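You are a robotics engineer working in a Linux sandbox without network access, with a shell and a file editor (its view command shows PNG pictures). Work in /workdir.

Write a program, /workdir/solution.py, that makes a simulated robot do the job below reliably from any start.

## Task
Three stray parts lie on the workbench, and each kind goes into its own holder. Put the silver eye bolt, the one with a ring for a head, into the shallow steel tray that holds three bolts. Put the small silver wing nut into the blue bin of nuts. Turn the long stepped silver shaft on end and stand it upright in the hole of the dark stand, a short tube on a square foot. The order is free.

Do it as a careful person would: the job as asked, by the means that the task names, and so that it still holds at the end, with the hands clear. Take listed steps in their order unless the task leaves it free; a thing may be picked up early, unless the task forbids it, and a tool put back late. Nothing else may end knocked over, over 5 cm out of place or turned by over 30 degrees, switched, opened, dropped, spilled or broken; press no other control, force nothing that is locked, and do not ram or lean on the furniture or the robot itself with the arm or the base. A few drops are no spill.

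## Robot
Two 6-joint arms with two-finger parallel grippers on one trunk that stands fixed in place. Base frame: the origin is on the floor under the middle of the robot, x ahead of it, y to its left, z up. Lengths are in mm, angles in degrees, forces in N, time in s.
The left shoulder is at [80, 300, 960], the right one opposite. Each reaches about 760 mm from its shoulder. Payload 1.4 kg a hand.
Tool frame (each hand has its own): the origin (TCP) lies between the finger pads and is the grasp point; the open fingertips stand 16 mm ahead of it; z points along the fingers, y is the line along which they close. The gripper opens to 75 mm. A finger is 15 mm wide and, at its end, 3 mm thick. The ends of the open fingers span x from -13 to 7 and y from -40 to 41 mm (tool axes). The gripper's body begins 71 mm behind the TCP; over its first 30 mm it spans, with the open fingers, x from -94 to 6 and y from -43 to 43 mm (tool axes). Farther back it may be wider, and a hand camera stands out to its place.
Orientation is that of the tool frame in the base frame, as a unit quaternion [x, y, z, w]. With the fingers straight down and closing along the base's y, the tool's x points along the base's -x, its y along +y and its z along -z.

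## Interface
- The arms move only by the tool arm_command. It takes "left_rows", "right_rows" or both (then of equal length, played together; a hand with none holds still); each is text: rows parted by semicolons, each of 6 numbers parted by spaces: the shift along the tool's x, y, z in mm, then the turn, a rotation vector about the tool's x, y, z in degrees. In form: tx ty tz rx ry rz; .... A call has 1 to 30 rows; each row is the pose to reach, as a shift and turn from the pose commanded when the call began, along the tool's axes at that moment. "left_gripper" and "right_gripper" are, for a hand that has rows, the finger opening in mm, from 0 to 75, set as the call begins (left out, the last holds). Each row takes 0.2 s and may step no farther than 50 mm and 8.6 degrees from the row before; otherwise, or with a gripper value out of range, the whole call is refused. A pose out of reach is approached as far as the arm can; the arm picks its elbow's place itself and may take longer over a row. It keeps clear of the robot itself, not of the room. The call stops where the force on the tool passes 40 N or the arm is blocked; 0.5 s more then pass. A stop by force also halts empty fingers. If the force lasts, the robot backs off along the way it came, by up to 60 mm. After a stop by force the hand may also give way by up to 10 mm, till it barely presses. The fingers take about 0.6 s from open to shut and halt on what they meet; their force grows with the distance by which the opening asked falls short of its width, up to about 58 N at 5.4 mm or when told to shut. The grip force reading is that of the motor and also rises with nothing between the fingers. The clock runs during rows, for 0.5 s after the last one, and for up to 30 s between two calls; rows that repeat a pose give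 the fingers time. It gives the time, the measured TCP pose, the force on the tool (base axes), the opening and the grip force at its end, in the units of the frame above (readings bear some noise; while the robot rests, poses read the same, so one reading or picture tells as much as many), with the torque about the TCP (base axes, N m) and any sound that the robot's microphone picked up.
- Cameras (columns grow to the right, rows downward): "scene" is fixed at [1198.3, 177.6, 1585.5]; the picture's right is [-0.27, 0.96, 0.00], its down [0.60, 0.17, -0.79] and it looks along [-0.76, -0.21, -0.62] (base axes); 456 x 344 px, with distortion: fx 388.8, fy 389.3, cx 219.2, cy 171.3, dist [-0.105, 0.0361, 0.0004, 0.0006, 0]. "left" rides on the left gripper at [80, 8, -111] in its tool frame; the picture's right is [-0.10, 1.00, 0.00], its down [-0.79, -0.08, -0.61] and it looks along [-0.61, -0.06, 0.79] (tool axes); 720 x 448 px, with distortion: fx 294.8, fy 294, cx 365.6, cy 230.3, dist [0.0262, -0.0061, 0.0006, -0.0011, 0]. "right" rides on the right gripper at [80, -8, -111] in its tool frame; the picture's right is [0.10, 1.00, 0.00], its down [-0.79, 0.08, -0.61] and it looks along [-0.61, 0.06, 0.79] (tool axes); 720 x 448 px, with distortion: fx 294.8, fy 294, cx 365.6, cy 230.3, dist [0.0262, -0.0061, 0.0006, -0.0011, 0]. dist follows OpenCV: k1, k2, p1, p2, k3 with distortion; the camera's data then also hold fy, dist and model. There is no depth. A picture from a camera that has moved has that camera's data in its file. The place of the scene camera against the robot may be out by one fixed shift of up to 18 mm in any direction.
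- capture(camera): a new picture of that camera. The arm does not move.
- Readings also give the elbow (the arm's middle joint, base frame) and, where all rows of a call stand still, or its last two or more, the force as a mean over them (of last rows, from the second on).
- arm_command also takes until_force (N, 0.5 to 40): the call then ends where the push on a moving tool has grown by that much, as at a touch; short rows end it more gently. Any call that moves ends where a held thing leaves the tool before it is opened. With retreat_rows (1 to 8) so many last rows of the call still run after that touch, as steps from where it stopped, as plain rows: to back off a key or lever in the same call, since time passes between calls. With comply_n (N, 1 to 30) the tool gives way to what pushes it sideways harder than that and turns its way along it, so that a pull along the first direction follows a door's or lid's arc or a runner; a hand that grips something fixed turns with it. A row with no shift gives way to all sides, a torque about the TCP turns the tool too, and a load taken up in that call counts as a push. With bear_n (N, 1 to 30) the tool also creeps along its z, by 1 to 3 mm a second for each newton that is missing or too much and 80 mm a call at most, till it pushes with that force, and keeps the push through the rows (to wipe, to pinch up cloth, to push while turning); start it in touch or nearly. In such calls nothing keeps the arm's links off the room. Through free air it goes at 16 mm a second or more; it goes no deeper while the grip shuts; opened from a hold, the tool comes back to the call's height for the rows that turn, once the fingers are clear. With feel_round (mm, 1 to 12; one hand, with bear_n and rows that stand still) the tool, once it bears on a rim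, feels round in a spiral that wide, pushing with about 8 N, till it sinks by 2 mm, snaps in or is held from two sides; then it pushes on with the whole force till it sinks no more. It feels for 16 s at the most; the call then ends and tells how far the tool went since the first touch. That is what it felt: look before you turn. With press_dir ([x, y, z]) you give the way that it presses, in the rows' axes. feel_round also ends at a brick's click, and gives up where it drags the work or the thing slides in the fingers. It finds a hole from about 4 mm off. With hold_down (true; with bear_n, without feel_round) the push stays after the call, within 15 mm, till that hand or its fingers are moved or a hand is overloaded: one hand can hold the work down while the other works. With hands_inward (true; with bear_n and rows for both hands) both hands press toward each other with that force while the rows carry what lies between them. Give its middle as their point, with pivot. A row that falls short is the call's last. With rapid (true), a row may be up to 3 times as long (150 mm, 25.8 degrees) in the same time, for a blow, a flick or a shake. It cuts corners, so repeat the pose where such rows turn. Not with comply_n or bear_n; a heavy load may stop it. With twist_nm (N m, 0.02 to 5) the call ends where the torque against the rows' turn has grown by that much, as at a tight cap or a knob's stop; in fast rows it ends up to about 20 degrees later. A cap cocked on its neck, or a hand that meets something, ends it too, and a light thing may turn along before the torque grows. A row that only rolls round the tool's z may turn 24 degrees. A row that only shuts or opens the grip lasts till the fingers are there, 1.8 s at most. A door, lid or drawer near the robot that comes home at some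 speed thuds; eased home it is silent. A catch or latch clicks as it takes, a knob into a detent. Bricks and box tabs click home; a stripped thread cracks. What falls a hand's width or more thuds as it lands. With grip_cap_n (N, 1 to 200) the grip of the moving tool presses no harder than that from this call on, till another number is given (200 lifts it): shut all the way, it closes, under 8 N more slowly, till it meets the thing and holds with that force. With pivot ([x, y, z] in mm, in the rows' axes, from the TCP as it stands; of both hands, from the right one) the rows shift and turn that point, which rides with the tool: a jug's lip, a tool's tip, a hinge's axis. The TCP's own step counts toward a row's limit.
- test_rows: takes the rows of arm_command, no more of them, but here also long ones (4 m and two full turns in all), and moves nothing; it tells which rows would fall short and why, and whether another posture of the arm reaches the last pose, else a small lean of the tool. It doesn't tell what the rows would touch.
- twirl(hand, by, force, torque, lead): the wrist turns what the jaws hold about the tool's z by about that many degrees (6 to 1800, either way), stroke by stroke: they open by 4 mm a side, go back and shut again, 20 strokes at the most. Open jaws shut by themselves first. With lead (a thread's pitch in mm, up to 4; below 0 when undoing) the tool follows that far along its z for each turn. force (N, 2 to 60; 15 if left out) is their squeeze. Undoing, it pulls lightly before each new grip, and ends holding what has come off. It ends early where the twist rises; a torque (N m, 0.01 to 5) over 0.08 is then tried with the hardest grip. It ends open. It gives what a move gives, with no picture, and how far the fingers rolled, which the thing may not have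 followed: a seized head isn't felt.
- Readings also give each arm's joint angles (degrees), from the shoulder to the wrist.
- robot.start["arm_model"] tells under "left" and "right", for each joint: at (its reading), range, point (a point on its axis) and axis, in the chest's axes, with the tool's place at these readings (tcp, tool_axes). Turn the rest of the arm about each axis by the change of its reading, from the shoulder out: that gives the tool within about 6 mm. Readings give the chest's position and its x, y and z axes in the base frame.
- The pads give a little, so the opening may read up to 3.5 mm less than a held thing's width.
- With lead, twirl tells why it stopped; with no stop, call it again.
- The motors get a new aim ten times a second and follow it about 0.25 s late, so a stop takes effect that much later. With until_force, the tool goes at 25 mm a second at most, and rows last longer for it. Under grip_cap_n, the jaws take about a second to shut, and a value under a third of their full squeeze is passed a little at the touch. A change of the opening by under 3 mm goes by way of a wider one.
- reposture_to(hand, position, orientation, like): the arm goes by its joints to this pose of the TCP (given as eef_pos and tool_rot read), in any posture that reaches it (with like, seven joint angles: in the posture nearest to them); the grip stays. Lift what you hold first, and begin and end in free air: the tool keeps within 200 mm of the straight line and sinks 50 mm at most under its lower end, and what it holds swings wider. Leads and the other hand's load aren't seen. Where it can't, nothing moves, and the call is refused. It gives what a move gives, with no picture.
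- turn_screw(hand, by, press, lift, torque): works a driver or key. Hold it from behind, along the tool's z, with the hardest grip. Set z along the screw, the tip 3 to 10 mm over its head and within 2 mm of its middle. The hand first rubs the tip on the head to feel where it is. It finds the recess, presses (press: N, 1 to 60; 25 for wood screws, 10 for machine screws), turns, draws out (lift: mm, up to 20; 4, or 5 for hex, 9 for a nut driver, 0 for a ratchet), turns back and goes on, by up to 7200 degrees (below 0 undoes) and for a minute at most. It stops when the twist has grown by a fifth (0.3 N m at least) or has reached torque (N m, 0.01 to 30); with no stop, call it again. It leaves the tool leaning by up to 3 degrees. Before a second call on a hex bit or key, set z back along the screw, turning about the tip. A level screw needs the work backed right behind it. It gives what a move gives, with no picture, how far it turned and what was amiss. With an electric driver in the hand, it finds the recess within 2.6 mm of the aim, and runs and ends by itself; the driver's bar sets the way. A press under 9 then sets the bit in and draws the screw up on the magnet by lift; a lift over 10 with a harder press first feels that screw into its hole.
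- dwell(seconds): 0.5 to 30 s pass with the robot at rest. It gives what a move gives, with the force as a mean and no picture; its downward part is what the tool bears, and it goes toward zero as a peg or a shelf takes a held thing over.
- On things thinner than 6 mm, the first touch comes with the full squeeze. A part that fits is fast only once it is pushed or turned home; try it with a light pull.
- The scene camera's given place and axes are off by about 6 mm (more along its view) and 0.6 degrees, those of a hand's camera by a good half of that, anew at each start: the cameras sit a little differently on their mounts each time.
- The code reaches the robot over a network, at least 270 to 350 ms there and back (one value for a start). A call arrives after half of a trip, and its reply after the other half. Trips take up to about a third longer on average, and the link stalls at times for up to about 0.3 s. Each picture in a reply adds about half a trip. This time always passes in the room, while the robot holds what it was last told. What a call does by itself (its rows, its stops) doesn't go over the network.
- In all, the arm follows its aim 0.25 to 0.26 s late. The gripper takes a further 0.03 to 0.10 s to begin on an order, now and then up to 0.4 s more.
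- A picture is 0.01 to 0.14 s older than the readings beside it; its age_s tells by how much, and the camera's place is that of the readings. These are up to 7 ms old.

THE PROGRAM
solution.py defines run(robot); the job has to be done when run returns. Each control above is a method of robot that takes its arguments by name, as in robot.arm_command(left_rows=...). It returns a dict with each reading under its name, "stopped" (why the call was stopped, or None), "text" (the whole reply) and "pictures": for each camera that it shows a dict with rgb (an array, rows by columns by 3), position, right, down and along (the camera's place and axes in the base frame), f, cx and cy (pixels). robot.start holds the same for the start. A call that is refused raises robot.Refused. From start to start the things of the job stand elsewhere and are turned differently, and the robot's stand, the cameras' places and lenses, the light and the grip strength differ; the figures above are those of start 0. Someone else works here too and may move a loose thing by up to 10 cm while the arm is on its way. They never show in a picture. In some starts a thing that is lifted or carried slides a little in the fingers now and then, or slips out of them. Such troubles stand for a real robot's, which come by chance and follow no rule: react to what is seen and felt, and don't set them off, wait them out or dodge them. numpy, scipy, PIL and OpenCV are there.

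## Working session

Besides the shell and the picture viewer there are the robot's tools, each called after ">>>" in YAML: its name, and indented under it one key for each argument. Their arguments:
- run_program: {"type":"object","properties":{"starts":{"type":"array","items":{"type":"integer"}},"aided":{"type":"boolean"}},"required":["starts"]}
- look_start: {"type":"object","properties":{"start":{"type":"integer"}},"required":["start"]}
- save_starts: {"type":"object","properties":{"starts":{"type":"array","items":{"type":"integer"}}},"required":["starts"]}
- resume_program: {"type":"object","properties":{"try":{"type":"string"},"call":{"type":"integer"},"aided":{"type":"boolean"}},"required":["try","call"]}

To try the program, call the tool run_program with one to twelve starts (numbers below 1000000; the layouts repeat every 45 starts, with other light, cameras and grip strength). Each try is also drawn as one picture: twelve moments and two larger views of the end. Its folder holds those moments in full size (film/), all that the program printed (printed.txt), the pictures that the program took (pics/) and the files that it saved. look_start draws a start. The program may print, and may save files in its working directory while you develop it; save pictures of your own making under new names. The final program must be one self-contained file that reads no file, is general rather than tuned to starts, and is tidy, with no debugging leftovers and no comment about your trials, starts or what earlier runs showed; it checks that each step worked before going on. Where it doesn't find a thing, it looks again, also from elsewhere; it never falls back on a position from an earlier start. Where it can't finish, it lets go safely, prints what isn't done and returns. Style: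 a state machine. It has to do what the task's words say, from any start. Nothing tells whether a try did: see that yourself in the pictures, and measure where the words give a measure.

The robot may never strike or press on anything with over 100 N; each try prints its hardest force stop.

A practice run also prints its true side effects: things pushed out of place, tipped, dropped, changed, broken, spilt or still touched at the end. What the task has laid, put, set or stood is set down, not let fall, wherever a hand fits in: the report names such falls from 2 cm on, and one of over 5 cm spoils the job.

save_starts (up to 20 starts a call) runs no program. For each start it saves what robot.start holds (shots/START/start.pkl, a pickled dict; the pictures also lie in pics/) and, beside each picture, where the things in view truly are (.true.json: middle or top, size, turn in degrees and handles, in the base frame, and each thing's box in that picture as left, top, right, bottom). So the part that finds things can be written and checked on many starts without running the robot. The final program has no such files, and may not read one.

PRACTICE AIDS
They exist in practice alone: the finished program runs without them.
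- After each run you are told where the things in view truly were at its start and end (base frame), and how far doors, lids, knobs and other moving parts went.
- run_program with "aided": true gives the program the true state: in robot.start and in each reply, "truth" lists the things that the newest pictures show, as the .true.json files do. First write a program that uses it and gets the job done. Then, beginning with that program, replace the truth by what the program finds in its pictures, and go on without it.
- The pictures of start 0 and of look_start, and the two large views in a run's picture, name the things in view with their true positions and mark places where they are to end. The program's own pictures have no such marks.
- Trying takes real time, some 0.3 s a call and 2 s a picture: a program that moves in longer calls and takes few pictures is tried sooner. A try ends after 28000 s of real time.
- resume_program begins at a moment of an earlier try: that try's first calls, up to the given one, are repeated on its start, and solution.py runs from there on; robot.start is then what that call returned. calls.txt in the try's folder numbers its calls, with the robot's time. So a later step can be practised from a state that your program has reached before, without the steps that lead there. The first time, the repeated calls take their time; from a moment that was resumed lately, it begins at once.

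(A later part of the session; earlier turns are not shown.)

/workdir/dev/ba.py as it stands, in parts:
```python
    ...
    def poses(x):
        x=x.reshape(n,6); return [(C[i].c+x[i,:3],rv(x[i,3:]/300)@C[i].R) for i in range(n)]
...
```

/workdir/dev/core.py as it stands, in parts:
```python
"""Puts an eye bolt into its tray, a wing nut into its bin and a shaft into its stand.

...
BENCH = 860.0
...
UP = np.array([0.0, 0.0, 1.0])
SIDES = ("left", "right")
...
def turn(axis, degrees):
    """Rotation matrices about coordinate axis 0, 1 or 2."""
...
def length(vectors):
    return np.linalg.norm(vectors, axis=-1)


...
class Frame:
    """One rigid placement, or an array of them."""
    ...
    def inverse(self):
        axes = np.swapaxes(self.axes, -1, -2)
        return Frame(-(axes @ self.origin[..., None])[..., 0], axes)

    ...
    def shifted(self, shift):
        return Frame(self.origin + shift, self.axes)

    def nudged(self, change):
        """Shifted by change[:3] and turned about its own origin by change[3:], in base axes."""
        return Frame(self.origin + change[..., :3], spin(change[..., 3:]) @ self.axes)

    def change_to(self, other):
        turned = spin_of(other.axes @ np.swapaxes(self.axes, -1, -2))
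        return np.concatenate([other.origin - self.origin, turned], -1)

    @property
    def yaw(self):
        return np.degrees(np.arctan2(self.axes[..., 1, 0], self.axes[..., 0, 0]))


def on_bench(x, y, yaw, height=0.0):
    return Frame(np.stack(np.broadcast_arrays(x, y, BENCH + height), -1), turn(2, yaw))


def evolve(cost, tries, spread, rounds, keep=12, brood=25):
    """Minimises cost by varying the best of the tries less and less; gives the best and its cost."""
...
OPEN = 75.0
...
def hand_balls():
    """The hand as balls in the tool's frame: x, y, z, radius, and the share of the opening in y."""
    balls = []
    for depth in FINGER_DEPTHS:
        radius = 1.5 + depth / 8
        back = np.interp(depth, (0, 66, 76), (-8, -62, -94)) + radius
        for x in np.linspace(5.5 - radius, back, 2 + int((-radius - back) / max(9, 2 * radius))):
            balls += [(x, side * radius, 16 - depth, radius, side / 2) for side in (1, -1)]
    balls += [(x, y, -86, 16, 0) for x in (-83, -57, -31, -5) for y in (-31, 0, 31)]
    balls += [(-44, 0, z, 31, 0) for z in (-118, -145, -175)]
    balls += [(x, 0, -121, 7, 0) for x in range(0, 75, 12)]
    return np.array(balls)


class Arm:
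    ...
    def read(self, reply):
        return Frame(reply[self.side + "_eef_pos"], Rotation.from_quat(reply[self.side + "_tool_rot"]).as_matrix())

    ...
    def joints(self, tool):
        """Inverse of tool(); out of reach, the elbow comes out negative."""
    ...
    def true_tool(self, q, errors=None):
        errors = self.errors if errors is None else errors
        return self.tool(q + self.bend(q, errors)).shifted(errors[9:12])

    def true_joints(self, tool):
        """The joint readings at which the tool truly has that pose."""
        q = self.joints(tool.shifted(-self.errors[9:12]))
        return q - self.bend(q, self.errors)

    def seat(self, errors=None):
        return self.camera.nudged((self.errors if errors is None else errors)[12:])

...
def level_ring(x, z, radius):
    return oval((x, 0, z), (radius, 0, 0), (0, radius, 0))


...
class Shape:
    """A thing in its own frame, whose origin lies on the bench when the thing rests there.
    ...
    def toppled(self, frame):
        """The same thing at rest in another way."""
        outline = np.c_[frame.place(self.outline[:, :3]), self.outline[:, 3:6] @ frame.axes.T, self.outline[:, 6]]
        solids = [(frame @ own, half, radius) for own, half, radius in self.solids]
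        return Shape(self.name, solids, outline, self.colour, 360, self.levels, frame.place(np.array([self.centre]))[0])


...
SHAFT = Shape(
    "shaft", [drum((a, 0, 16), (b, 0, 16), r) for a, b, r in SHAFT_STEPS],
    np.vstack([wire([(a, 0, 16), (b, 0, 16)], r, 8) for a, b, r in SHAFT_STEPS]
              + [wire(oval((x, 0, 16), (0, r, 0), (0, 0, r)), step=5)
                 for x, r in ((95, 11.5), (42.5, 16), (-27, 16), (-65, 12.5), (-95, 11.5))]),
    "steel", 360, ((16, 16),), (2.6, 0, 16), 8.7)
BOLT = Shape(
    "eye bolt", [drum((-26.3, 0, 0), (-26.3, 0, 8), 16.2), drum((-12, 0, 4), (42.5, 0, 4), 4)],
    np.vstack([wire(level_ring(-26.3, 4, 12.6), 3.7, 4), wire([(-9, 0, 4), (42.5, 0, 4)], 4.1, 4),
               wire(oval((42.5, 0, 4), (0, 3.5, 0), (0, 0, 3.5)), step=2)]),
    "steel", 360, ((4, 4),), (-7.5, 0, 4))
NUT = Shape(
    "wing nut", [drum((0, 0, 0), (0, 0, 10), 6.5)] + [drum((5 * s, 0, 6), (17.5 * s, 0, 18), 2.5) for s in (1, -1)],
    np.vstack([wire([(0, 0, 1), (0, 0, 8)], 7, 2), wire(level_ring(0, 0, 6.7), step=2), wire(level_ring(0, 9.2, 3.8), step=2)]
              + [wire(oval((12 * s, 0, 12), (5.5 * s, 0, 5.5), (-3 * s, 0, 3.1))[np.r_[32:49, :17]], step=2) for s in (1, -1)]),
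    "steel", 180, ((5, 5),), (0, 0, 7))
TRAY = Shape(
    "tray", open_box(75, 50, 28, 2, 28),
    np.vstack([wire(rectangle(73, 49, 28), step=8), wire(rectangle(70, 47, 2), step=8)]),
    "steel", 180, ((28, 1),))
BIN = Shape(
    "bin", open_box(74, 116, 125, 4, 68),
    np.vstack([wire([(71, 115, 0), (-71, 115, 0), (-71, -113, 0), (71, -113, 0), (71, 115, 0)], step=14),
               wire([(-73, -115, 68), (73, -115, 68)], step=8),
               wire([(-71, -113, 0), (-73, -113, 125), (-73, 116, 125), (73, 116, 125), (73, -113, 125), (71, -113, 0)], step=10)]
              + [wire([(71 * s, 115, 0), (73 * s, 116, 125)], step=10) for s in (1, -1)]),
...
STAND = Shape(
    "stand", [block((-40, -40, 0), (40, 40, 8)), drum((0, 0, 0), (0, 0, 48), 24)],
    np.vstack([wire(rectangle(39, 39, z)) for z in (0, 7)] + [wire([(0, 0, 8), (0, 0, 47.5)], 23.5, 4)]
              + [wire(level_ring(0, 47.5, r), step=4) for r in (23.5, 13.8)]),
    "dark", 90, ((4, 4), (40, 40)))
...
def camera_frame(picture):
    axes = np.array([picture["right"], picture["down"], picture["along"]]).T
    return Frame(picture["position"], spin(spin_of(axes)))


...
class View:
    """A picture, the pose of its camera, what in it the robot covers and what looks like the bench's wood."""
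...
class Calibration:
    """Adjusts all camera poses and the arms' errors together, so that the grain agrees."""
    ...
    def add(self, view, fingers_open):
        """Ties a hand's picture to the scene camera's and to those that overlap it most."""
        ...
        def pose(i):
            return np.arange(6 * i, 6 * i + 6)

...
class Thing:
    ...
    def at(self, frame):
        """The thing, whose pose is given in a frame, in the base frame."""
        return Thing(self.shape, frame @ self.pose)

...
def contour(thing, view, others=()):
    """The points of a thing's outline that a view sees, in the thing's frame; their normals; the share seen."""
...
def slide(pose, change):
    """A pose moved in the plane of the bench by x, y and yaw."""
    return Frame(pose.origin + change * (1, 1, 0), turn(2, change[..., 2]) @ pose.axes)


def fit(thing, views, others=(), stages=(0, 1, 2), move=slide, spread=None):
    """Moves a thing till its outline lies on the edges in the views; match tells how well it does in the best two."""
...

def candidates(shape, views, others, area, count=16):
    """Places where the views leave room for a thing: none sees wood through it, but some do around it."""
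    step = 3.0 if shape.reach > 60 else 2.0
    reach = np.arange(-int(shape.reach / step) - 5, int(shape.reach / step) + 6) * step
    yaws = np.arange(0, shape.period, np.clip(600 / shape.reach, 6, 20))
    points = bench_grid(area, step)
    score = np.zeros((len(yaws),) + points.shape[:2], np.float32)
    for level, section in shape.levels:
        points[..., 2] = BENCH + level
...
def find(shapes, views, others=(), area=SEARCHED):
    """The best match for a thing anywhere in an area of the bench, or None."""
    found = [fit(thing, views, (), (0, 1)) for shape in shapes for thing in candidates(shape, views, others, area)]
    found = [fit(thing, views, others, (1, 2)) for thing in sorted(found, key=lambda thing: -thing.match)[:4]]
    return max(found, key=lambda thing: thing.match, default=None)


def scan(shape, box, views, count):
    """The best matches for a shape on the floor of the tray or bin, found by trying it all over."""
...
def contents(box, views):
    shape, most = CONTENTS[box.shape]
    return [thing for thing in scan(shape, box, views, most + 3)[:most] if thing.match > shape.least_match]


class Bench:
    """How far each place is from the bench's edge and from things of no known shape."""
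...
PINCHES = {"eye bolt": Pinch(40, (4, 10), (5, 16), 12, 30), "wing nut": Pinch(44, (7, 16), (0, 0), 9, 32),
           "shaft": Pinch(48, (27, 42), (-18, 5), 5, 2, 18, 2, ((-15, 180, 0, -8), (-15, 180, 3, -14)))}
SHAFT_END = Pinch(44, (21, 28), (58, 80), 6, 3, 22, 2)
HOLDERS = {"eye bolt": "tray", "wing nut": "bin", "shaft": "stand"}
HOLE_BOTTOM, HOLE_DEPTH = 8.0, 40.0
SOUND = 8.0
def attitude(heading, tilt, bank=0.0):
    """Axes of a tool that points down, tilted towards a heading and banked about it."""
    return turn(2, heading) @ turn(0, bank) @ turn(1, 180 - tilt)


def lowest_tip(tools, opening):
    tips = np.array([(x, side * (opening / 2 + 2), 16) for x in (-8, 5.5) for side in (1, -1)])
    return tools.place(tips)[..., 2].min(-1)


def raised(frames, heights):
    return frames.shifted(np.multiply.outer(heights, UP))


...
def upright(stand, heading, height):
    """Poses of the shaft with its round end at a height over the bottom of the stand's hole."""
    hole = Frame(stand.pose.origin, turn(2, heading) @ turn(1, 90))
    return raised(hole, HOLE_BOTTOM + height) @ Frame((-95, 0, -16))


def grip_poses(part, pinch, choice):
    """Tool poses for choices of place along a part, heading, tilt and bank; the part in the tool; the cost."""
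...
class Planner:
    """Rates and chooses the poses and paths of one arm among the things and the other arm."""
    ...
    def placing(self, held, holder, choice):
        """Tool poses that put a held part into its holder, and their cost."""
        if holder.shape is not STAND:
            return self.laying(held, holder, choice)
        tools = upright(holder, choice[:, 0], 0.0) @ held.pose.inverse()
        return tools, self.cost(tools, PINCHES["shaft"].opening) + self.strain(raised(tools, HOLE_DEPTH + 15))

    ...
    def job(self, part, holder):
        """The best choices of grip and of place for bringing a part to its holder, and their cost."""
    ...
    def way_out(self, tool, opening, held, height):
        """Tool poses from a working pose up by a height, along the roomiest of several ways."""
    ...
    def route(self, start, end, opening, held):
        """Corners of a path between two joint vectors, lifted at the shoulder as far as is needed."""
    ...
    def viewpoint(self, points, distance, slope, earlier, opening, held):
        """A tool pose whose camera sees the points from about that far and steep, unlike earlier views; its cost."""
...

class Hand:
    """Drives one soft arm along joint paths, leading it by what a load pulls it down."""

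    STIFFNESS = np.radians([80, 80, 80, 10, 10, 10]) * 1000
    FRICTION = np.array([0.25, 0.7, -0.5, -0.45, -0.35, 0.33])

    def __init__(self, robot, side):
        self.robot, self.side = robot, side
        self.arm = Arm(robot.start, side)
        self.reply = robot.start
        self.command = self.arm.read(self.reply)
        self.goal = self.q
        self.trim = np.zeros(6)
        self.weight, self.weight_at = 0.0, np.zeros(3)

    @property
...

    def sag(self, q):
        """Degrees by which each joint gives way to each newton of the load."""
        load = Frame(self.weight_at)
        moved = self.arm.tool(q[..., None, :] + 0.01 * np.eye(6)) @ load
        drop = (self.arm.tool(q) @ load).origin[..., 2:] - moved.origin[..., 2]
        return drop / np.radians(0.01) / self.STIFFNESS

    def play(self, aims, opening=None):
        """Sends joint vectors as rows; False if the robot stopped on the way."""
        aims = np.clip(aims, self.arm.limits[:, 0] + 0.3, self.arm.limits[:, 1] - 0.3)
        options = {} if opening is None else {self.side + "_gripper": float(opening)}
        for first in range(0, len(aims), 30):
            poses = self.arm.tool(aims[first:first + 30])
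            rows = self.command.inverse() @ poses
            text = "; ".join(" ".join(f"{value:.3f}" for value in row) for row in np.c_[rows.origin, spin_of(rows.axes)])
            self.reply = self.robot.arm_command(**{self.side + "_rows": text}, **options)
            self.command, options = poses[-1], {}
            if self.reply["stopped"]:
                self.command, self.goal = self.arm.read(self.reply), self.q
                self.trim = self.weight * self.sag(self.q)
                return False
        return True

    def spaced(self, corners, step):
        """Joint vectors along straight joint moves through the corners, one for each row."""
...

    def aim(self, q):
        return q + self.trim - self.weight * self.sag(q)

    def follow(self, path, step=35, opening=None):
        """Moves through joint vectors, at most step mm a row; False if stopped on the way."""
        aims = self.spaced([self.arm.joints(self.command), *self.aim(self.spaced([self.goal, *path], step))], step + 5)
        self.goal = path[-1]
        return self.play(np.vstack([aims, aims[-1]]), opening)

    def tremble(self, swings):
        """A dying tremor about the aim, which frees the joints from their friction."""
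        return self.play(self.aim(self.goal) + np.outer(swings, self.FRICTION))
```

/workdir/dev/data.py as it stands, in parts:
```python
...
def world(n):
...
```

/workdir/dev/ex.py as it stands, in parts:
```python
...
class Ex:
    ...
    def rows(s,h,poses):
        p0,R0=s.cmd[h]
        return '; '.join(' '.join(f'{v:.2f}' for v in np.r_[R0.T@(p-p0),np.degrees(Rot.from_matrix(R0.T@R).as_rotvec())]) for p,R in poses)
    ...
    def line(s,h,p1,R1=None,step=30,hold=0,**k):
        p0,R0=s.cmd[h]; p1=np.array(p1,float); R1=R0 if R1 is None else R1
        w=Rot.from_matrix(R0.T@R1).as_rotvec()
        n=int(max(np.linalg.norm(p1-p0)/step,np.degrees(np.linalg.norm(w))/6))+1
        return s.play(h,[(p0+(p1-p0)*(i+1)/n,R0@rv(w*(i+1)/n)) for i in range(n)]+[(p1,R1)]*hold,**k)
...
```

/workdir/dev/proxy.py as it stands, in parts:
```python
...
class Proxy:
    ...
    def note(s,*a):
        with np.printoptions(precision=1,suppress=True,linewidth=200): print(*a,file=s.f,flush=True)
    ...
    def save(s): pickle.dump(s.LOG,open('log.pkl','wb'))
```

View /tmp/m.png

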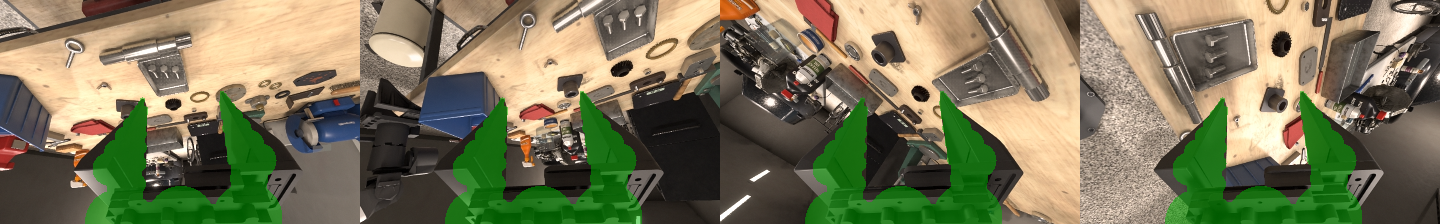

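```bash
cd /workdir && python - <<'E'
s=open('src/20_arm.py').read()
s=s.replace('''    balls += [(x, y, -86''','''    balls += [(1, side * (depth / 4 - 2), 16 - depth, 5, side / 2) for depth in range(36, 77, 8) for side in (1, -1)]
    balls += [(x, y, -86''')
open('src/20_arm.py','w').write(s)
s=open('src/60_motion.py').read()
s=s.replace('''class Hand:
''','''class Stopped(Exception):
    """The robot ended a move early."""


class Hand:
''')
s=s.replace('''        self.weight, self.weight_at = 0.0, np.zeros(3)
''','''        self.held, self.weight = None, 0.0
''')
s=s.replace('''    def sag(self, q):
        """Degrees by which each joint gives way to each newton of the load."""
        load = Frame(self.weight_at)
''','''    @property
    def balls(self):
        return self.arm.balls(self.tool, self.width)

    def sag(self, q):
        """Degrees by which each joint gives way to the load."""
        if not self.weight:
            return 0.0
        load = Frame(self.held.centre)
''').replace("return drop / np.radians(0.01) / self.STIFFNESS","return self.weight * drop / np.radians(0.01) / self.STIFFNESS")
s=s.replace('''"""Sends joint vectors as rows; False if the robot stopped on the way."""''','''"""Sends joint vectors as rows."""''')
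s=s.replace('''                self.trim = self.weight * self.sag(self.q)
                return False
        return True
''','''                self.trim = np.zeros(6)
                raise Stopped(self.reply["stopped"])
''')
s=s[:s.index('    def aim(')]+'''    def aim(self, q):
        return q + self.trim - self.sag(q)

    def follow(self, path, step=35, opening=None):
        """Moves through joint vectors, about step mm a row."""
        aims = self.spaced([self.arm.joints(self.command), *self.aim(self.spaced([self.goal, *path], step))], step + 5)
        self.goal = path[-1]
        self.play(np.vstack([aims, aims[-1]]), opening)

    def move(self, tools, step=15):
        """Moves through one or more true tool poses."""
        self.follow(self.arm.true_joints(tools).reshape(-1, 6), step)

    def miss(self):
        """Shift and turn from the tool's pose to its goal."""
        return self.arm.tool(self.q).change_to(self.arm.tool(self.goal))

    def correct(self, gain=0.8, share=(1, 1, 1, 0.5, 0.5, 0.5)):
        """Aims further beyond the goal by what the tool misses it."""
        self.trim += gain * (self.arm.joints(self.arm.tool(self.q).nudged(self.miss() * share)) - self.q)

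    def settle(self, tolerance=1.2, tries=4):
        for _ in range(tries):
            if length(self.miss() * (1, 1, 0.4, 0.7, 0.7, 0.7)) < tolerance:
                break
            self.correct()
            self.play(np.tile(self.aim(self.goal), (2, 1)))

    def tremble(self):
        """A dying tremor about the aim, which frees the joints from their friction."""
        self.play(self.aim(self.goal) + np.outer((2.2, -1.9, 1.5, -1.1, 0.6, 0, 0), self.FRICTION))

    def fingers(self, opening):
        self.play(np.tile(self.arm.joints(self.command), (5, 1)), opening)

    def bear(self, weight):
        """Takes up a load's weight or gives it off, without leaving the place."""
        self.weight = weight
        self.follow([self.goal], 20)

    def relax(self):
        """Makes the present pose the goal, so that the arm presses on nothing."""
        self.trim = np.zeros(6)
        self.goal = self.q
        self.follow([self.goal])
'''
open('src/60_motion.py','w').write(s)
E
cat > src/65_world.py <<'E'
# ---------------------------------------------------------------- what is where

SHAPES = {"bin": [BIN], "stand": [STAND], "tray": [TRAY], "shaft": [SHAFT], "eye bolt": [BOLT], "wing nut": [NUT, TOPPLED_NUT]}


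def apart(first, second):
    """How far two fits of a thing differ, in mm at its outer end."""
    return length(first.centre - second.centre) + 0.5 * first.shape.reach * np.radians(abs(first.pose.yaw - second.pose.yaw + 90) % 180 - 90).__abs__()


class World:
    """Takes the pictures and keeps track of the things in them."""

    def __init__(self, robot, hands):
        self.robot, self.hands = robot, hands
        picture = robot.start["pictures"]["scene"]
        scene = View(picture, camera_frame(picture), robot_balls=[hand.balls for hand in hands])
        self.calibration = Calibration([hand.arm for hand in hands], scene)
        self.things, self.inside = {}, {"tray": [], "bin": []}
        self.views, self.bench = [], None

    def look(self, hand=None):
        """A new picture from a hand or else from the scene camera; it also refines all that is known."""
        name = hand.side if hand else "scene"
        picture = self.robot.capture(camera=name)["pictures"][name]
        balls = [each.balls for each in self.hands]
        if hand:
            view = View(picture, hand.tool @ hand.arm.seat(), hand.arm, hand.q, balls)
            if not hand.weight:
                self.calibration.add(view, hand.width > OPEN - 1)
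        else:
            view = View(picture, self.calibration.scene.camera, robot_balls=balls)
        self.views.append(view)
        for old in self.views:
            if not old.tied:
                old.camera = old.arm.true_tool(old.q) @ old.arm.seat() if old.arm else self.calibration.scene.camera
        return view

    def others(self, name):
        return [thing for key, thing in self.things.items() if key != name]

    def obstacles(self, name=None):
        inside = [thing.at(self.things[box].pose) for box, things in self.inside.items() if box in self.things for thing in things]
        return self.others(name) + inside

    def search(self, name, views):
        """Looks for a thing all over the bench in these views; True if it is found."""
        thing = find(SHAPES[name], views, self.others(name))
        log("search", name, thing)
        if thing is None or thing.match < thing.shape.least_match:
            return False
        self.things[name] = thing
        return True

    def refit(self, name, *more):
        thing = self.things[name]
        views = sorted({*thing.views, *more}, key=lambda view: length(view.camera.origin - thing.centre))
        self.things[name] = fit(thing, views[:5], self.others(name), (1, 2))

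    def confirm(self, name, view):
        """Whether a view shows a thing at its known place; None if it does not show that place."""
        if contour(self.things[name], view, self.others(name))[2] < 0.5:
            return None
        self.refit(name)
        known = self.things[name]
        seen = fit(known, [view], self.others(name))
        log("confirm", name, known, seen, apart(known, seen))
        if seen.match < 0.8 * known.shape.least_match or apart(known, seen) > (6 if view.arm else 14):
            return False
        self.refit(name, view)
        return True

    def list_contents(self, name):
        box = self.things[name]
        self.inside[name] = [thing.at(box.pose.inverse()) for thing in contents(box, box.views)]
E
cat > src/70_job.py <<'E'
# ---------------------------------------------------------------- the job

SURVEY = ((440, 300, 32, 0), (440, 130, 34, 0), (540, 140, 42, -70), (560, 260, 42, 80))
PARKED = (380, 330, 25, 0)
MOST_TRIES = 8


def in_pads(pose, change):
    """A part in the tool's frame, slid along x and z and turned about y."""
    zero = change[..., 0] * 0
    return Frame(np.stack([change[..., 0], zero, change[..., 1]], -1) + (0, 0, 10), turn(1, change[..., 2])) @ pose.shifted((0, 0, -10))


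class Job:
    """The state machine: each state is a method that returns the next state."""

    def __init__(self, robot):
        self.hands = [Hand(robot, side) for side in SIDES]
        self.world = World(robot, self.hands)
        self.waiting, self.undone = ["eye bolt", "wing nut", "shaft"], []
        self.name = self.holder = self.hand = self.pinch = self.grip = self.target = self.place = self.way = None
        self.tries = 0

    def run(self):
        state = self.survey
        while state is not None:
            log("STATE", state.__name__, self.name)
            try:
                state = state()
            except Stopped as reason:
                print(f"A move was stopped: {reason}")
                state = self.recover

    # ------------------------------------------------------------ helpers

    def partner(self, hand):
        return self.hands[hand is self.hands[0]]

    def planner(self, hand, without=None):
        return Planner(hand.arm, self.world.obstacles(without), self.partner(hand).balls)

    def post(self, hand, x, y, tilt, roll):
        """A pose high over the bench, given for the left hand and mirrored for the right."""
        mirror = 1 if hand.side == "left" else -1
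        place = np.array([x, y * mirror, BENCH + 220])
        heading = np.degrees(np.arctan2(*(place - hand.arm.base)[1::-1]))
        return Frame(place, attitude(heading, tilt) @ turn(2, roll * mirror))

    def travel(self, hand, tool, opening=None):
        path = self.planner(hand).route(hand.goal, hand.arm.true_joints(tool), max(hand.width, opening or 0), hand.held)
        hand.trim = np.zeros(6)
        hand.follow(path, 20 if hand.held else 35, opening)

    def park(self, hand):
        tool = self.post(hand, *PARKED)
        if length(hand.tool.origin - tool.origin) > 40:
            self.travel(hand, tool, None if hand.held else OPEN)

    def peek(self, points, distance, slope, earlier=(), hands=None):
        """A new view of some points, by whichever free hand gets the best one."""
        hands = hands or [hand for hand in self.hands if hand.held is None]
        options = [(*self.planner(hand).viewpoint(points, distance, slope, earlier, OPEN, None), hand) for hand in hands]
        tool, cost, hand = min(options, key=lambda option: option[1] + length(option[0].origin - option[2].tool.origin) / 400)
        log("peek", hand.side, tool.origin, cost)
        if cost > 100:
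            return self.world.look()
        self.travel(hand, tool, OPEN)
        return self.world.look(hand)

    def tour(self):
        """Pictures of the whole bench from the free hands and the scene camera."""
        views = []
        for hand in self.hands:
            if hand.held is None:
                if self.world.things:
                    self.park(self.partner(hand))
                for place in SURVEY:
                    self.travel(hand, self.post(hand, *place), OPEN)
                    views.append(self.world.look(hand))
                self.park(hand)
        return views + [self.world.look()]

    def relocate(self, name, around, views=()):
        """Finds a thing that is not where it was: first nearby, then all over the bench."""
        views = [*views, self.world.look()]
        self.world.things.pop(name, None)
        ring = np.r_[around[:2], BENCH + 5] + level_ring(0, 0, 60)[::6]
        for attempt in range(3):
            views.append(self.peek(ring, 280, 60, views))
            if attempt and self.world.search(name, views):
                return True
        return self.world.search(name, self.tour())

    def descend(self, hand, way):
        """Goes down a way in stages, settles over its end and touches down; gives by how much it stays too high."""
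        heights = way.origin[:, 2] - way.origin[0, 2]
        near = Frame(way.origin[0], way.axes[0]).nudged(way[0].change_to(way[1]) * 12 / heights[1]) if heights[1] > 12 else way[2]
        hand.move(way[-2:3:-1])
        hand.correct()
        hand.move(way[3:1:-1])
        hand.correct()
        hand.move(near, 10)
        hand.settle()
        log("near", hand.miss())
        for push in (2, 7, 12):
            hand.move(raised(way[0], -push), 5)
            high = hand.tool.origin[2] - way.origin[0, 2]
            log("touch", push, high, hand.miss())
            if high < 1.5:
                break
        return high

    def release(self, opening):
        self.hand.fingers(opening)
        self.hand.held, self.hand.weight = None, 0.0

    def holds(self):
        return self.pinch.widths[0] < self.hand.width < self.pinch.widths[1]

    # ------------------------------------------------------------ states

    def survey(self):
        for hand in self.hands:
            hand.move(Frame(hand.tool.origin + (-40, 0, 110), hand.tool.axes @ turn(1, -6)), 35)
        views = self.tour()
        for name in SHAPES:
            if not self.world.search(name, views):
                self.relocate(name, np.array([620.0, 0.0]))
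        for name in self.world.inside:
            if name in self.world.things:
                self.world.list_contents(name)
        self.world.bench = Bench(views, self.world.things.values())
        return self.choose

    def choose(self):
        if not self.waiting:
            return self.finish
        self.name, self.tries = self.waiting.pop(0), 0
        self.holder = HOLDERS[self.name]
        return self.plan

    def give_up(self, reason):
        self.undone.append(f"the {self.name} is not in the {self.holder}: {reason}")
        return self.choose

    def plan(self):
        """Chooses hand and grip, for the holder or else for moving the part to a better place."""
        self.tries += 1
        if self.tries > MOST_TRIES:
            return self.give_up("too many tries failed")
        for name in (self.name, self.holder):
            if name not in self.world.things:
                return self.give_up(f"the {name} was not found")
        part, holder = self.world.things[self.name], self.world.things[self.holder]
        planners = {hand: self.planner(hand, self.name) for hand in self.hands}
        self.pinch, self.target = PINCHES[self.name], None
        choice, cost, self.hand = min(((*planners[hand].job(part, holder), hand) for hand in self.hands), key=lambda job: job[1])
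        log("job", self.hand.side, choice, cost)
        if cost > SOUND:
            held = grip_poses(part, self.pinch, np.array(self.pinch.ideal[0], float))[1]
            least, taker = min(((planner.place(held, holder)[1], planner) for planner in planners.values()), key=lambda job: job[0])
            shifts = [(*planners[hand].shift(part, pinch, taker, self.world.bench), hand, pinch) for hand in self.hands
                      for pinch in ([self.pinch, SHAFT_END] if part.shape is SHAFT else [self.pinch])]
            shift, shift_cost, hand, pinch = min(shifts, key=lambda job: job[1])
            log("shift", hand.side, shift, shift_cost, least)
            if shift_cost + least + 1 < cost:
                choice, cost, self.hand, self.pinch = shift, shift_cost, hand, pinch
                self.target = slide(part.pose, shift[4:])
        if cost > 100:
            return self.give_up("no hand can get at it")
        self.grip, self.place = choice[:4], choice[4:]
        return self.approach

    def way_to_part(self):
        tool, held = grip_poses(self.world.things[self.name], self.pinch, self.grip)[:2]
        return self.planner(self.hand, self.name).way_out(tool, self.pinch.opening, None, 60), held

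    def approach(self):
        """Hovers over the part and makes sure that it still lies there."""
        self.park(self.partner(self.hand))
        self.travel(self.hand, self.way_to_part()[0][-1], OPEN)
        view = self.world.look(self.hand)
        if self.world.confirm(self.name, view) is False:
            self.relocate(self.name, self.world.things[self.name].centre, [view])
            return self.plan
        return self.grasp

    def grasp(self):
        hand = self.hand
        self.way, held = self.way_to_part()
        hand.follow([hand.arm.true_joints(self.way[-1])], opening=self.pinch.opening)
        high = self.descend(hand, self.way) if not self.pinch.gap else self.reach_down(hand, self.way)
        if high < 5:
            hand.fingers(0)
            log("width", hand.width)
            if self.holds():
                hand.held = held.at(hand.tool.inverse() @ self.way[0]) if False else held
                self.world.things.pop(self.name)
                return self.drag if self.target is not None and held.shape is SHAFT else self.lift
            hand.fingers(self.pinch.opening)
        hand.move(self.way)
        self.relocate(self.name, self.world.things[self.name].centre)
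        return self.plan

    def reach_down(self, hand, way):
        hand.move(way[-2:3:-1])
        hand.correct()
        hand.move(way[3:1:-1])
        hand.settle(1.5, 2)
        hand.move(way[1::-1], 8)
        hand.settle(1.5, 2)
        log("reach", hand.miss())
        return -hand.miss()[2]

    def drag(self):
        """Slides the shaft over the bench to its better place."""
        hand = self.hand
        goal = self.target @ hand.held.pose.inverse()
        hand.bear(3.0)
        hand.move(goal, 5)
        for _ in range(6):
            log("drag", hand.miss())
            if length(hand.miss()[:2]) < 3:
                break
            hand.correct(0.7, (1, 1, 0, 0, 0, 0.5))
            hand.follow([hand.goal], 5)
        hand.weight = 0.0
        hand.relax()
        return self.let_lie

    def let_lie(self):
        """Lets go of a part that rests on the bench and looks where it lies."""
        hand = self.hand
        centre, yaw = hand.held.at(hand.tool).centre, hand.held.at(hand.tool).pose.yaw
        shape = hand.held.shape
        self.release(self.pinch.opening)
        hand.move(self.planner(hand).way_out(hand.tool, self.pinch.opening, None, 70)[1:])
        view = self.world.look(hand)
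        part = fit(Thing(shape, on_bench(*centre[:2], yaw) @ Frame(np.multiply(shape.centre, (-1, -1, 0)))), [view], self.world.others(self.name))
        log("lies", part)
        if part.match > shape.least_match:
            self.world.things[self.name] = part
        else:
            self.relocate(self.name, centre, [view])
        return self.plan

    def lift(self):
        hand = self.hand
        if hand.held.shape.weight:
            hand.bear(hand.held.shape.weight)
        hand.move(self.way[1:], 10)
        if not self.holds():
            return self.recover
        return self.carry if self.target is None else self.set_aside

    def set_aside(self):
        hand = self.hand
        way = self.planner(hand).way_out(self.target @ hand.held.pose.inverse(), self.pinch.opening, hand.held, 60)
        self.travel(hand, way[-1])
        if not self.holds():
            return self.recover
        self.descend(hand, way)
        return self.let_lie

    def way_to_box(self):
        hand, box = self.hand, self.world.things[self.holder]
        planner = self.planner(hand)
        self.place, cost = planner.place(hand.held, box, self.place)
        log("place", self.place, cost)
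        tool = planner.placing(hand.held, box, self.place[None])[0][0]
        top = box.balls[0][:, 2].max() + 35
        return planner.way_out(tool, self.pinch.loose, hand.held, max(top - lowest_tip(tool, 0), 45))

    def carry(self):
        """Brings the part over its box and makes sure of both."""
        if self.holder == "stand":
            return self.raise_shaft
        hand = self.hand
        self.travel(hand, self.way_to_box()[-1])
        view = self.world.look(hand)
        if not self.holds():
            return self.recover
        if self.world.confirm(self.holder, view) is False:
            self.park(hand)
            if not self.relocate(self.holder, self.world.things[self.holder].centre, [view]):
                return self.recover
            self.place = None
            return self.carry
        seen = fit(hand.held.at(hand.tool), [view], move=lambda pose, change: hand.tool @ in_pads(hand.tool.inverse() @ pose, change), spread=(5, 3, 10))
        log("in hand", seen.match, hand.held.pose.change_to(hand.tool.inverse() @ seen.pose))
        return self.lay

    def lay(self):
        hand = self.hand
        self.way = self.way_to_box()
        hand.move(self.way[-1])
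        high = self.descend(hand, self.way)
        if high > 9:
            hand.move(self.way[1:])
            self.tries += 1
            return self.carry if self.tries < MOST_TRIES else self.recover
        self.target = hand.held.at(hand.tool)
        self.release(self.pinch.loose)
        hand.move(self.way[1:], 10)
        return self.check_box

    def check_box(self):
        """Looks into the box for the part."""
        box, views = self.world.things[self.holder], []
        for _ in range(2):
            views.append(self.peek(self.target.centre + level_ring(0, 0, 15)[::8], 190, 70, views))
            found = [thing for shape in SHAPES[self.name] for thing in scan(shape, box, views, 4)]
            found = [thing for thing in found if length(thing.centre - self.target.centre) < 60]
            log("check", self.target.centre, *found[:3])
            if any(thing.match > thing.shape.least_match for thing in found):
                return self.choose
        return self.plan if self.relocate(self.name, self.target.centre, views) else self.give_up("it was not seen there")

    def shaft_tool(self, height):
        return upright(self.world.things["stand"], self.place[0], height) @ self.hand.held.pose.inverse()

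    def raise_shaft(self):
        """Turns the shaft on end over the stand."""
        hand = self.hand
        self.place = self.planner(hand).place(hand.held, self.world.things["stand"])[0]
        self.travel(hand, self.shaft_tool(HOLE_DEPTH + 30))
        hand.correct(share=np.ones(6))
        hand.move(self.shaft_tool(HOLE_DEPTH + 15))
        hand.settle(2, 3)
        return self.align if self.holds() else self.recover

    def align(self):
        """Measures the hanging shaft against the hole with the other hand's camera and brings it in line."""
        hand, stand = self.hand, self.world.things["stand"]
        points = stand.pose.origin + np.outer((45, 70, 100, 130), UP)
        views = []
        for slope in (25, 40):
            views.append(self.peek(points[:2] if views else points, 230, slope, views))
            if self.world.confirm("stand", views[-1]) is False:
                if not self.relocate("stand", stand.centre, views):
                    return self.recover
                return self.raise_shaft
        guess = hand.held.at(hand.tool)
        seen = fit_hanging(guess, views)
        log("hanging", seen.match, guess.pose.change_to(seen.pose))
        hand.held = seen.at(hand.tool.inverse())
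        self.place = self.planner(hand).place(hand.held, self.world.things["stand"], self.place)[0]
        return self.insert

    def insert(self):
        hand = self.hand
        hand.move(self.shaft_tool(HOLE_DEPTH + 8), 8)
        hand.settle(1.0, 5)
        log("over", hand.miss())
        self.world.look(self.partner(hand))
        hand.move(self.shaft_tool(HOLE_DEPTH - 15), 4)
        log("enter", hand.miss())
        if hand.miss()[2] < -10:
            hand.tremble()
            log("tremble", hand.miss())
        if hand.miss()[2] < -10:
            hand.move(self.shaft_tool(HOLE_DEPTH + 15), 8)
            hand.settle(2, 2)
            self.tries += 1
            return self.align if self.tries < MOST_TRIES else self.recover
        hand.move(self.shaft_tool(-5.0), 6)
        log("down", hand.miss())
        hand.bear(0.0)
        log("borne", hand.miss())
        hand.relax()
        self.release(OPEN)
        hand.move(hand.tool @ Frame((0, 0, -60)), 12)
        return self.check_stand

    def check_stand(self):
        view = self.world.look(self.partner(self.hand))
        self.world.confirm("stand", view)
        guess = Thing(SHAFT, upright(self.world.things["stand"], 0.0, 0.0))
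        seen = fit_hanging(guess, [view])
        log("standing", seen.match, guess.pose.change_to(seen.pose))
        self.world.things["shaft"] = guess
        return self.choose

    def recover(self):
        hand = self.hand
        log("recover", hand.width)
        where = hand.tool.origin
        hand.held, hand.weight = None, 0.0
        hand.relax()
        hand.fingers(OPEN)
        self.park(hand)
        self.relocate(self.name, where)
        return self.plan

    def finish(self):
        for hand in self.hands:
            self.park(hand)
        print("Not done: " + "; ".join(self.undone) if self.undone else "All three parts are in their holders.")


def run(robot):
    Job(robot).run()
E
python - <<'E'
s=open('/workdir/src/25_shapes.py').read()
s=s.replace('TRAY = Shape(','TOPPLED_NUT = NUT.toppled(Frame((0, 7, 7), turn(0, 100)))\nTRAY = Shape(')
open('/workdir/src/25_shapes.py','w').write(s)
s=open('/workdir/src/40_things.py').read()
s=s.replace('def candidates(','''def fit_hanging(shaft, views):
    """Fits the upright shaft by the place of its lower end and by its lean."""
    def move(pose, change):
        end = Frame((95, 0, 16))
        return (pose @ end).nudged(np.c_[change.reshape(-1, 5), np.zeros(change.size // 5)].reshape(*change.shape[:-1], 6)) @ end.inverse()
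    shaft = fit(shaft, views, (), (0,), move, (12, 12, 8, 4, 4))
    return fit(shaft, views, (), (0, 1, 2), move, (5, 5, 5, 2, 2))


def candidates(''')
open('/workdir/src/40_things.py','w').write(s)
open('/workdir/build.py','w').write('''import glob,sys,re
text='\\n\\n'.join(open(f).read().strip('\\n')+'\\n' for f in sorted(glob.glob('/workdir/src/*.py')))
open('/workdir/dev/core.py','w').write(text+'\\n\\ndef log(*a): pass\\n')
if 'final' in sys.argv: open('/workdir/solution.py','w').write(re.sub(r'(?m)^ *log\\(.*\\n','',text))
else: open('/workdir/solution.py','w').write(text+open('/workdir/dev/tail.py').read())
''')
open('/workdir/dev/tail.py','w').write('''

import sys, traceback; sys.path.insert(0,'/workdir/dev')
from proxy import Proxy
def show(a):
    if isinstance(a,Thing): return f"<{a.centre[0]:.1f} {a.centre[1]:.1f} {a.centre[2]:.0f} y{a.pose.yaw:.0f} m{a.match:.2f} v{len(a.views)}>"
    if isinstance(a,(float,np.floating)): return f"{a:.2f}"
    return a
def log(*a): PROXY.note('>',*map(show,a))
def run(robot):
    global PROXY
    PROXY=Proxy(robot)
    try: Job(PROXY).run()
    except Exception: PROXY.note(traceback.format_exc()); raise
    finally: PROXY.save()
''')
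E
cd /workdir; python build.py; python -c "import ast;ast.parse(open('solution.py').read())"; python -m pyflakes solution.py 2>&1 | head
```

```text
python3.13: No module named pyflakes
```

>>> run_program:
  starts: [0,1]

```text
start 0: the program ran to its end; ended at 474 s after 153 calls; force stops 0; side effects: none; picture: runs/009_start0/film.png
truly, at the start (base frame, mm): eye bolt middle [588.0, 118.0, 864.0], turned -73.0 degrees; bolt tray middle [620.0, 250.0, 874.0], turned 0.0 degrees; wing nut middle [577.0, -14.0, 870.0], turned 73.0 degrees; parts bin middle [623.0, -147.0, 922.0], turned -101.0 degrees; layshaft middle [529.0, 230.0, 876.0], turned -94.0 degrees; shaft stand middle [726.0, 101.0, 884.0], turned -78.0 degrees; nut middle [558.0, -172.0, 868.0], turned -55.0 degrees; flange bolt middle [601.0, 223.0, 872.0], turned 0.0 degrees; flange bolt middle [611.0, 250.0, 872.0], turned 0.0 degrees; nut middle [583.0, -177.0, 868.0], turned 14.0 degrees; flange bolt middle [621.0, 277.0, 872.0], turned 0.0 degrees; nut middle [552.0, -138.0, 868.0], turned -78.0 degrees; nut middle [599.0, -147.0, 868.0], turned -9.0 degrees; nut middle [625.0, -187.0, 868.0], turned 83.0 degrees; nut middle [626.0, -153.0, 868.0], turned 60.0 degrees; synchro ring middle [785.0, 330.0, 864.0], turned -90.0 degrees
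truly, at the end (base frame, mm): eye bolt middle [663.0, 252.0, 868.0], turned 62.0 degrees; bolt tray middle [620.0, 250.0, 874.0], turned 0.0 degrees; parts bin middle [623.0, -147.0, 922.0], turned -101.0 degrees; layshaft middle [842.0, 87.0, 878.0], turned -115.0 degrees; shaft stand middle [726.0, 101.0, 884.0], turned -78.0 degrees; nut middle [558.0, -172.0, 868.0], turned -55.0 degrees; nut middle [583.0, -177.0, 868.0], turned 14.0 degrees; nut middle [552.0, -138.0, 868.0], turned -78.0 degrees; flange bolt middle [611.0, 255.0, 871.0], turned -4.0 degrees; flange bolt middle [601.0, 228.0, 871.0], turned -4.0 degrees; flange bolt middle [621.0, 282.0, 871.0], turned -4.0 degrees; nut middle [625.0, -187.0, 868.0], turned 83.0 degrees; nut middle [599.0, -147.0, 868.0], turned -9.0 degrees; nut middle [572.0, -97.0, 868.0], turned -101.0 degrees; nut middle [626.0, -153.0, 868.0], turned 60.0 degrees; nut middle [597.0, -100.0, 868.0], turned -32.0 degrees
truly, parts that move: right workbench drawer slides from 0 (shut) to 565 (open) mm: 0 at the start, 0 to 0 on the way, 0 at the end; ball bearing inner race turns from 0 (shut) to 360 (open) degrees: -0 at the start, -2.4 to -0 on the way, -2.4 at the end
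A move was stopped: stopped in row 4 (left hand): the arm was blocked; the commanded pose is now the measured one
Not done: the shaft is not in the stand: no hand can get at it

start 1: the program ran to its end; ended at 464 s after 153 calls; force stops 0; side effects: none; picture: runs/009_start1/film.png
truly, at the start (base frame, mm): eye bolt middle [589.0, 9.0, 864.0], turned -93.0 degrees; bolt tray middle [620.0, 200.0, 874.0], turned 0.0 degrees; wing nut middle [593.0, -115.0, 870.0], turned 8.0 degrees; parts bin middle [605.0, -234.0, 922.0], turned -92.0 degrees; layshaft middle [529.0, 180.0, 876.0], turned -94.0 degrees; shaft stand middle [742.0, 44.0, 884.0], turned 59.0 degrees; flange bolt middle [621.0, 227.0, 872.0], turned 0.0 degrees; flange bolt middle [611.0, 200.0, 872.0], turned 0.0 degrees; flange bolt middle [601.0, 173.0, 872.0], turned 0.0 degrees; nut middle [534.0, -236.0, 868.0], turned -69.0 degrees; synchro ring middle [785.0, 280.0, 864.0], turned -90.0 degrees; idler gear middle [790.0, 180.0, 874.0], turned -90.0 degrees; round pump cover middle [798.0, 390.0, 867.0], turned -90.0 degrees; thrust washer middle [778.0, 503.0, 862.0], turned -90.0 degrees
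truly, at the end (base frame, mm): eye bolt middle [669.0, 211.0, 868.0], turned 67.0 degrees; bolt tray middle [621.0, 213.0, 874.0], turned 4.0 degrees; wing nut middle [675.0, -259.0, 874.0], turned -160.0 degrees; parts bin middle [605.0, -234.0, 922.0], turned -92.0 degrees; layshaft middle [727.0, 150.0, 876.0], turned -90.0 degrees; shaft stand middle [741.0, 42.0, 884.0], turned 59.0 degrees; nut middle [534.0, -236.0, 868.0], turned -69.0 degrees; nut middle [570.0, -270.0, 868.0], turned 23.0 degrees; nut middle [581.0, -238.0, 868.0], turned 0.0 degrees; nut middle [572.0, -191.0, 868.0], turned -23.0 degrees; nut middle [613.0, -273.0, 868.0], turned 92.0 degrees; nut middle [609.0, -239.0, 868.0], turned 69.0 degrees; flange bolt middle [621.0, 230.0, 871.0], turned 10.0 degrees; flange bolt middle [612.0, 203.0, 871.0], turned 8.0 degrees; flange bolt middle [602.0, 185.0, 871.0], turned 0.0 degrees; nut middle [618.0, -192.0, 868.0], turned 46.0 degrees
truly, parts that move: dowel pin slides from 0 (shut) to 10 (open) mm: 0 at the start, 0 to 0 on the way, 0 at the end; right workbench drawer slides from 0 (shut) to 565 (open) mm: 0 at the start, 0 to 0 on the way, 0 at the end; ball bearing inner race turns from 0 (shut) to 360 (open) degrees: -0 at the start, -0 to -0 on the way, -0 at the end
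A move was stopped: stopped in row 29 (left hand): the arm was blocked; the commanded pose is now the measured one
A move was stopped: stopped in row 2 (left hand): the arm was blocked; the commanded pose is now the measured one
Not done: the shaft is not in the stand: no hand can get at it
```

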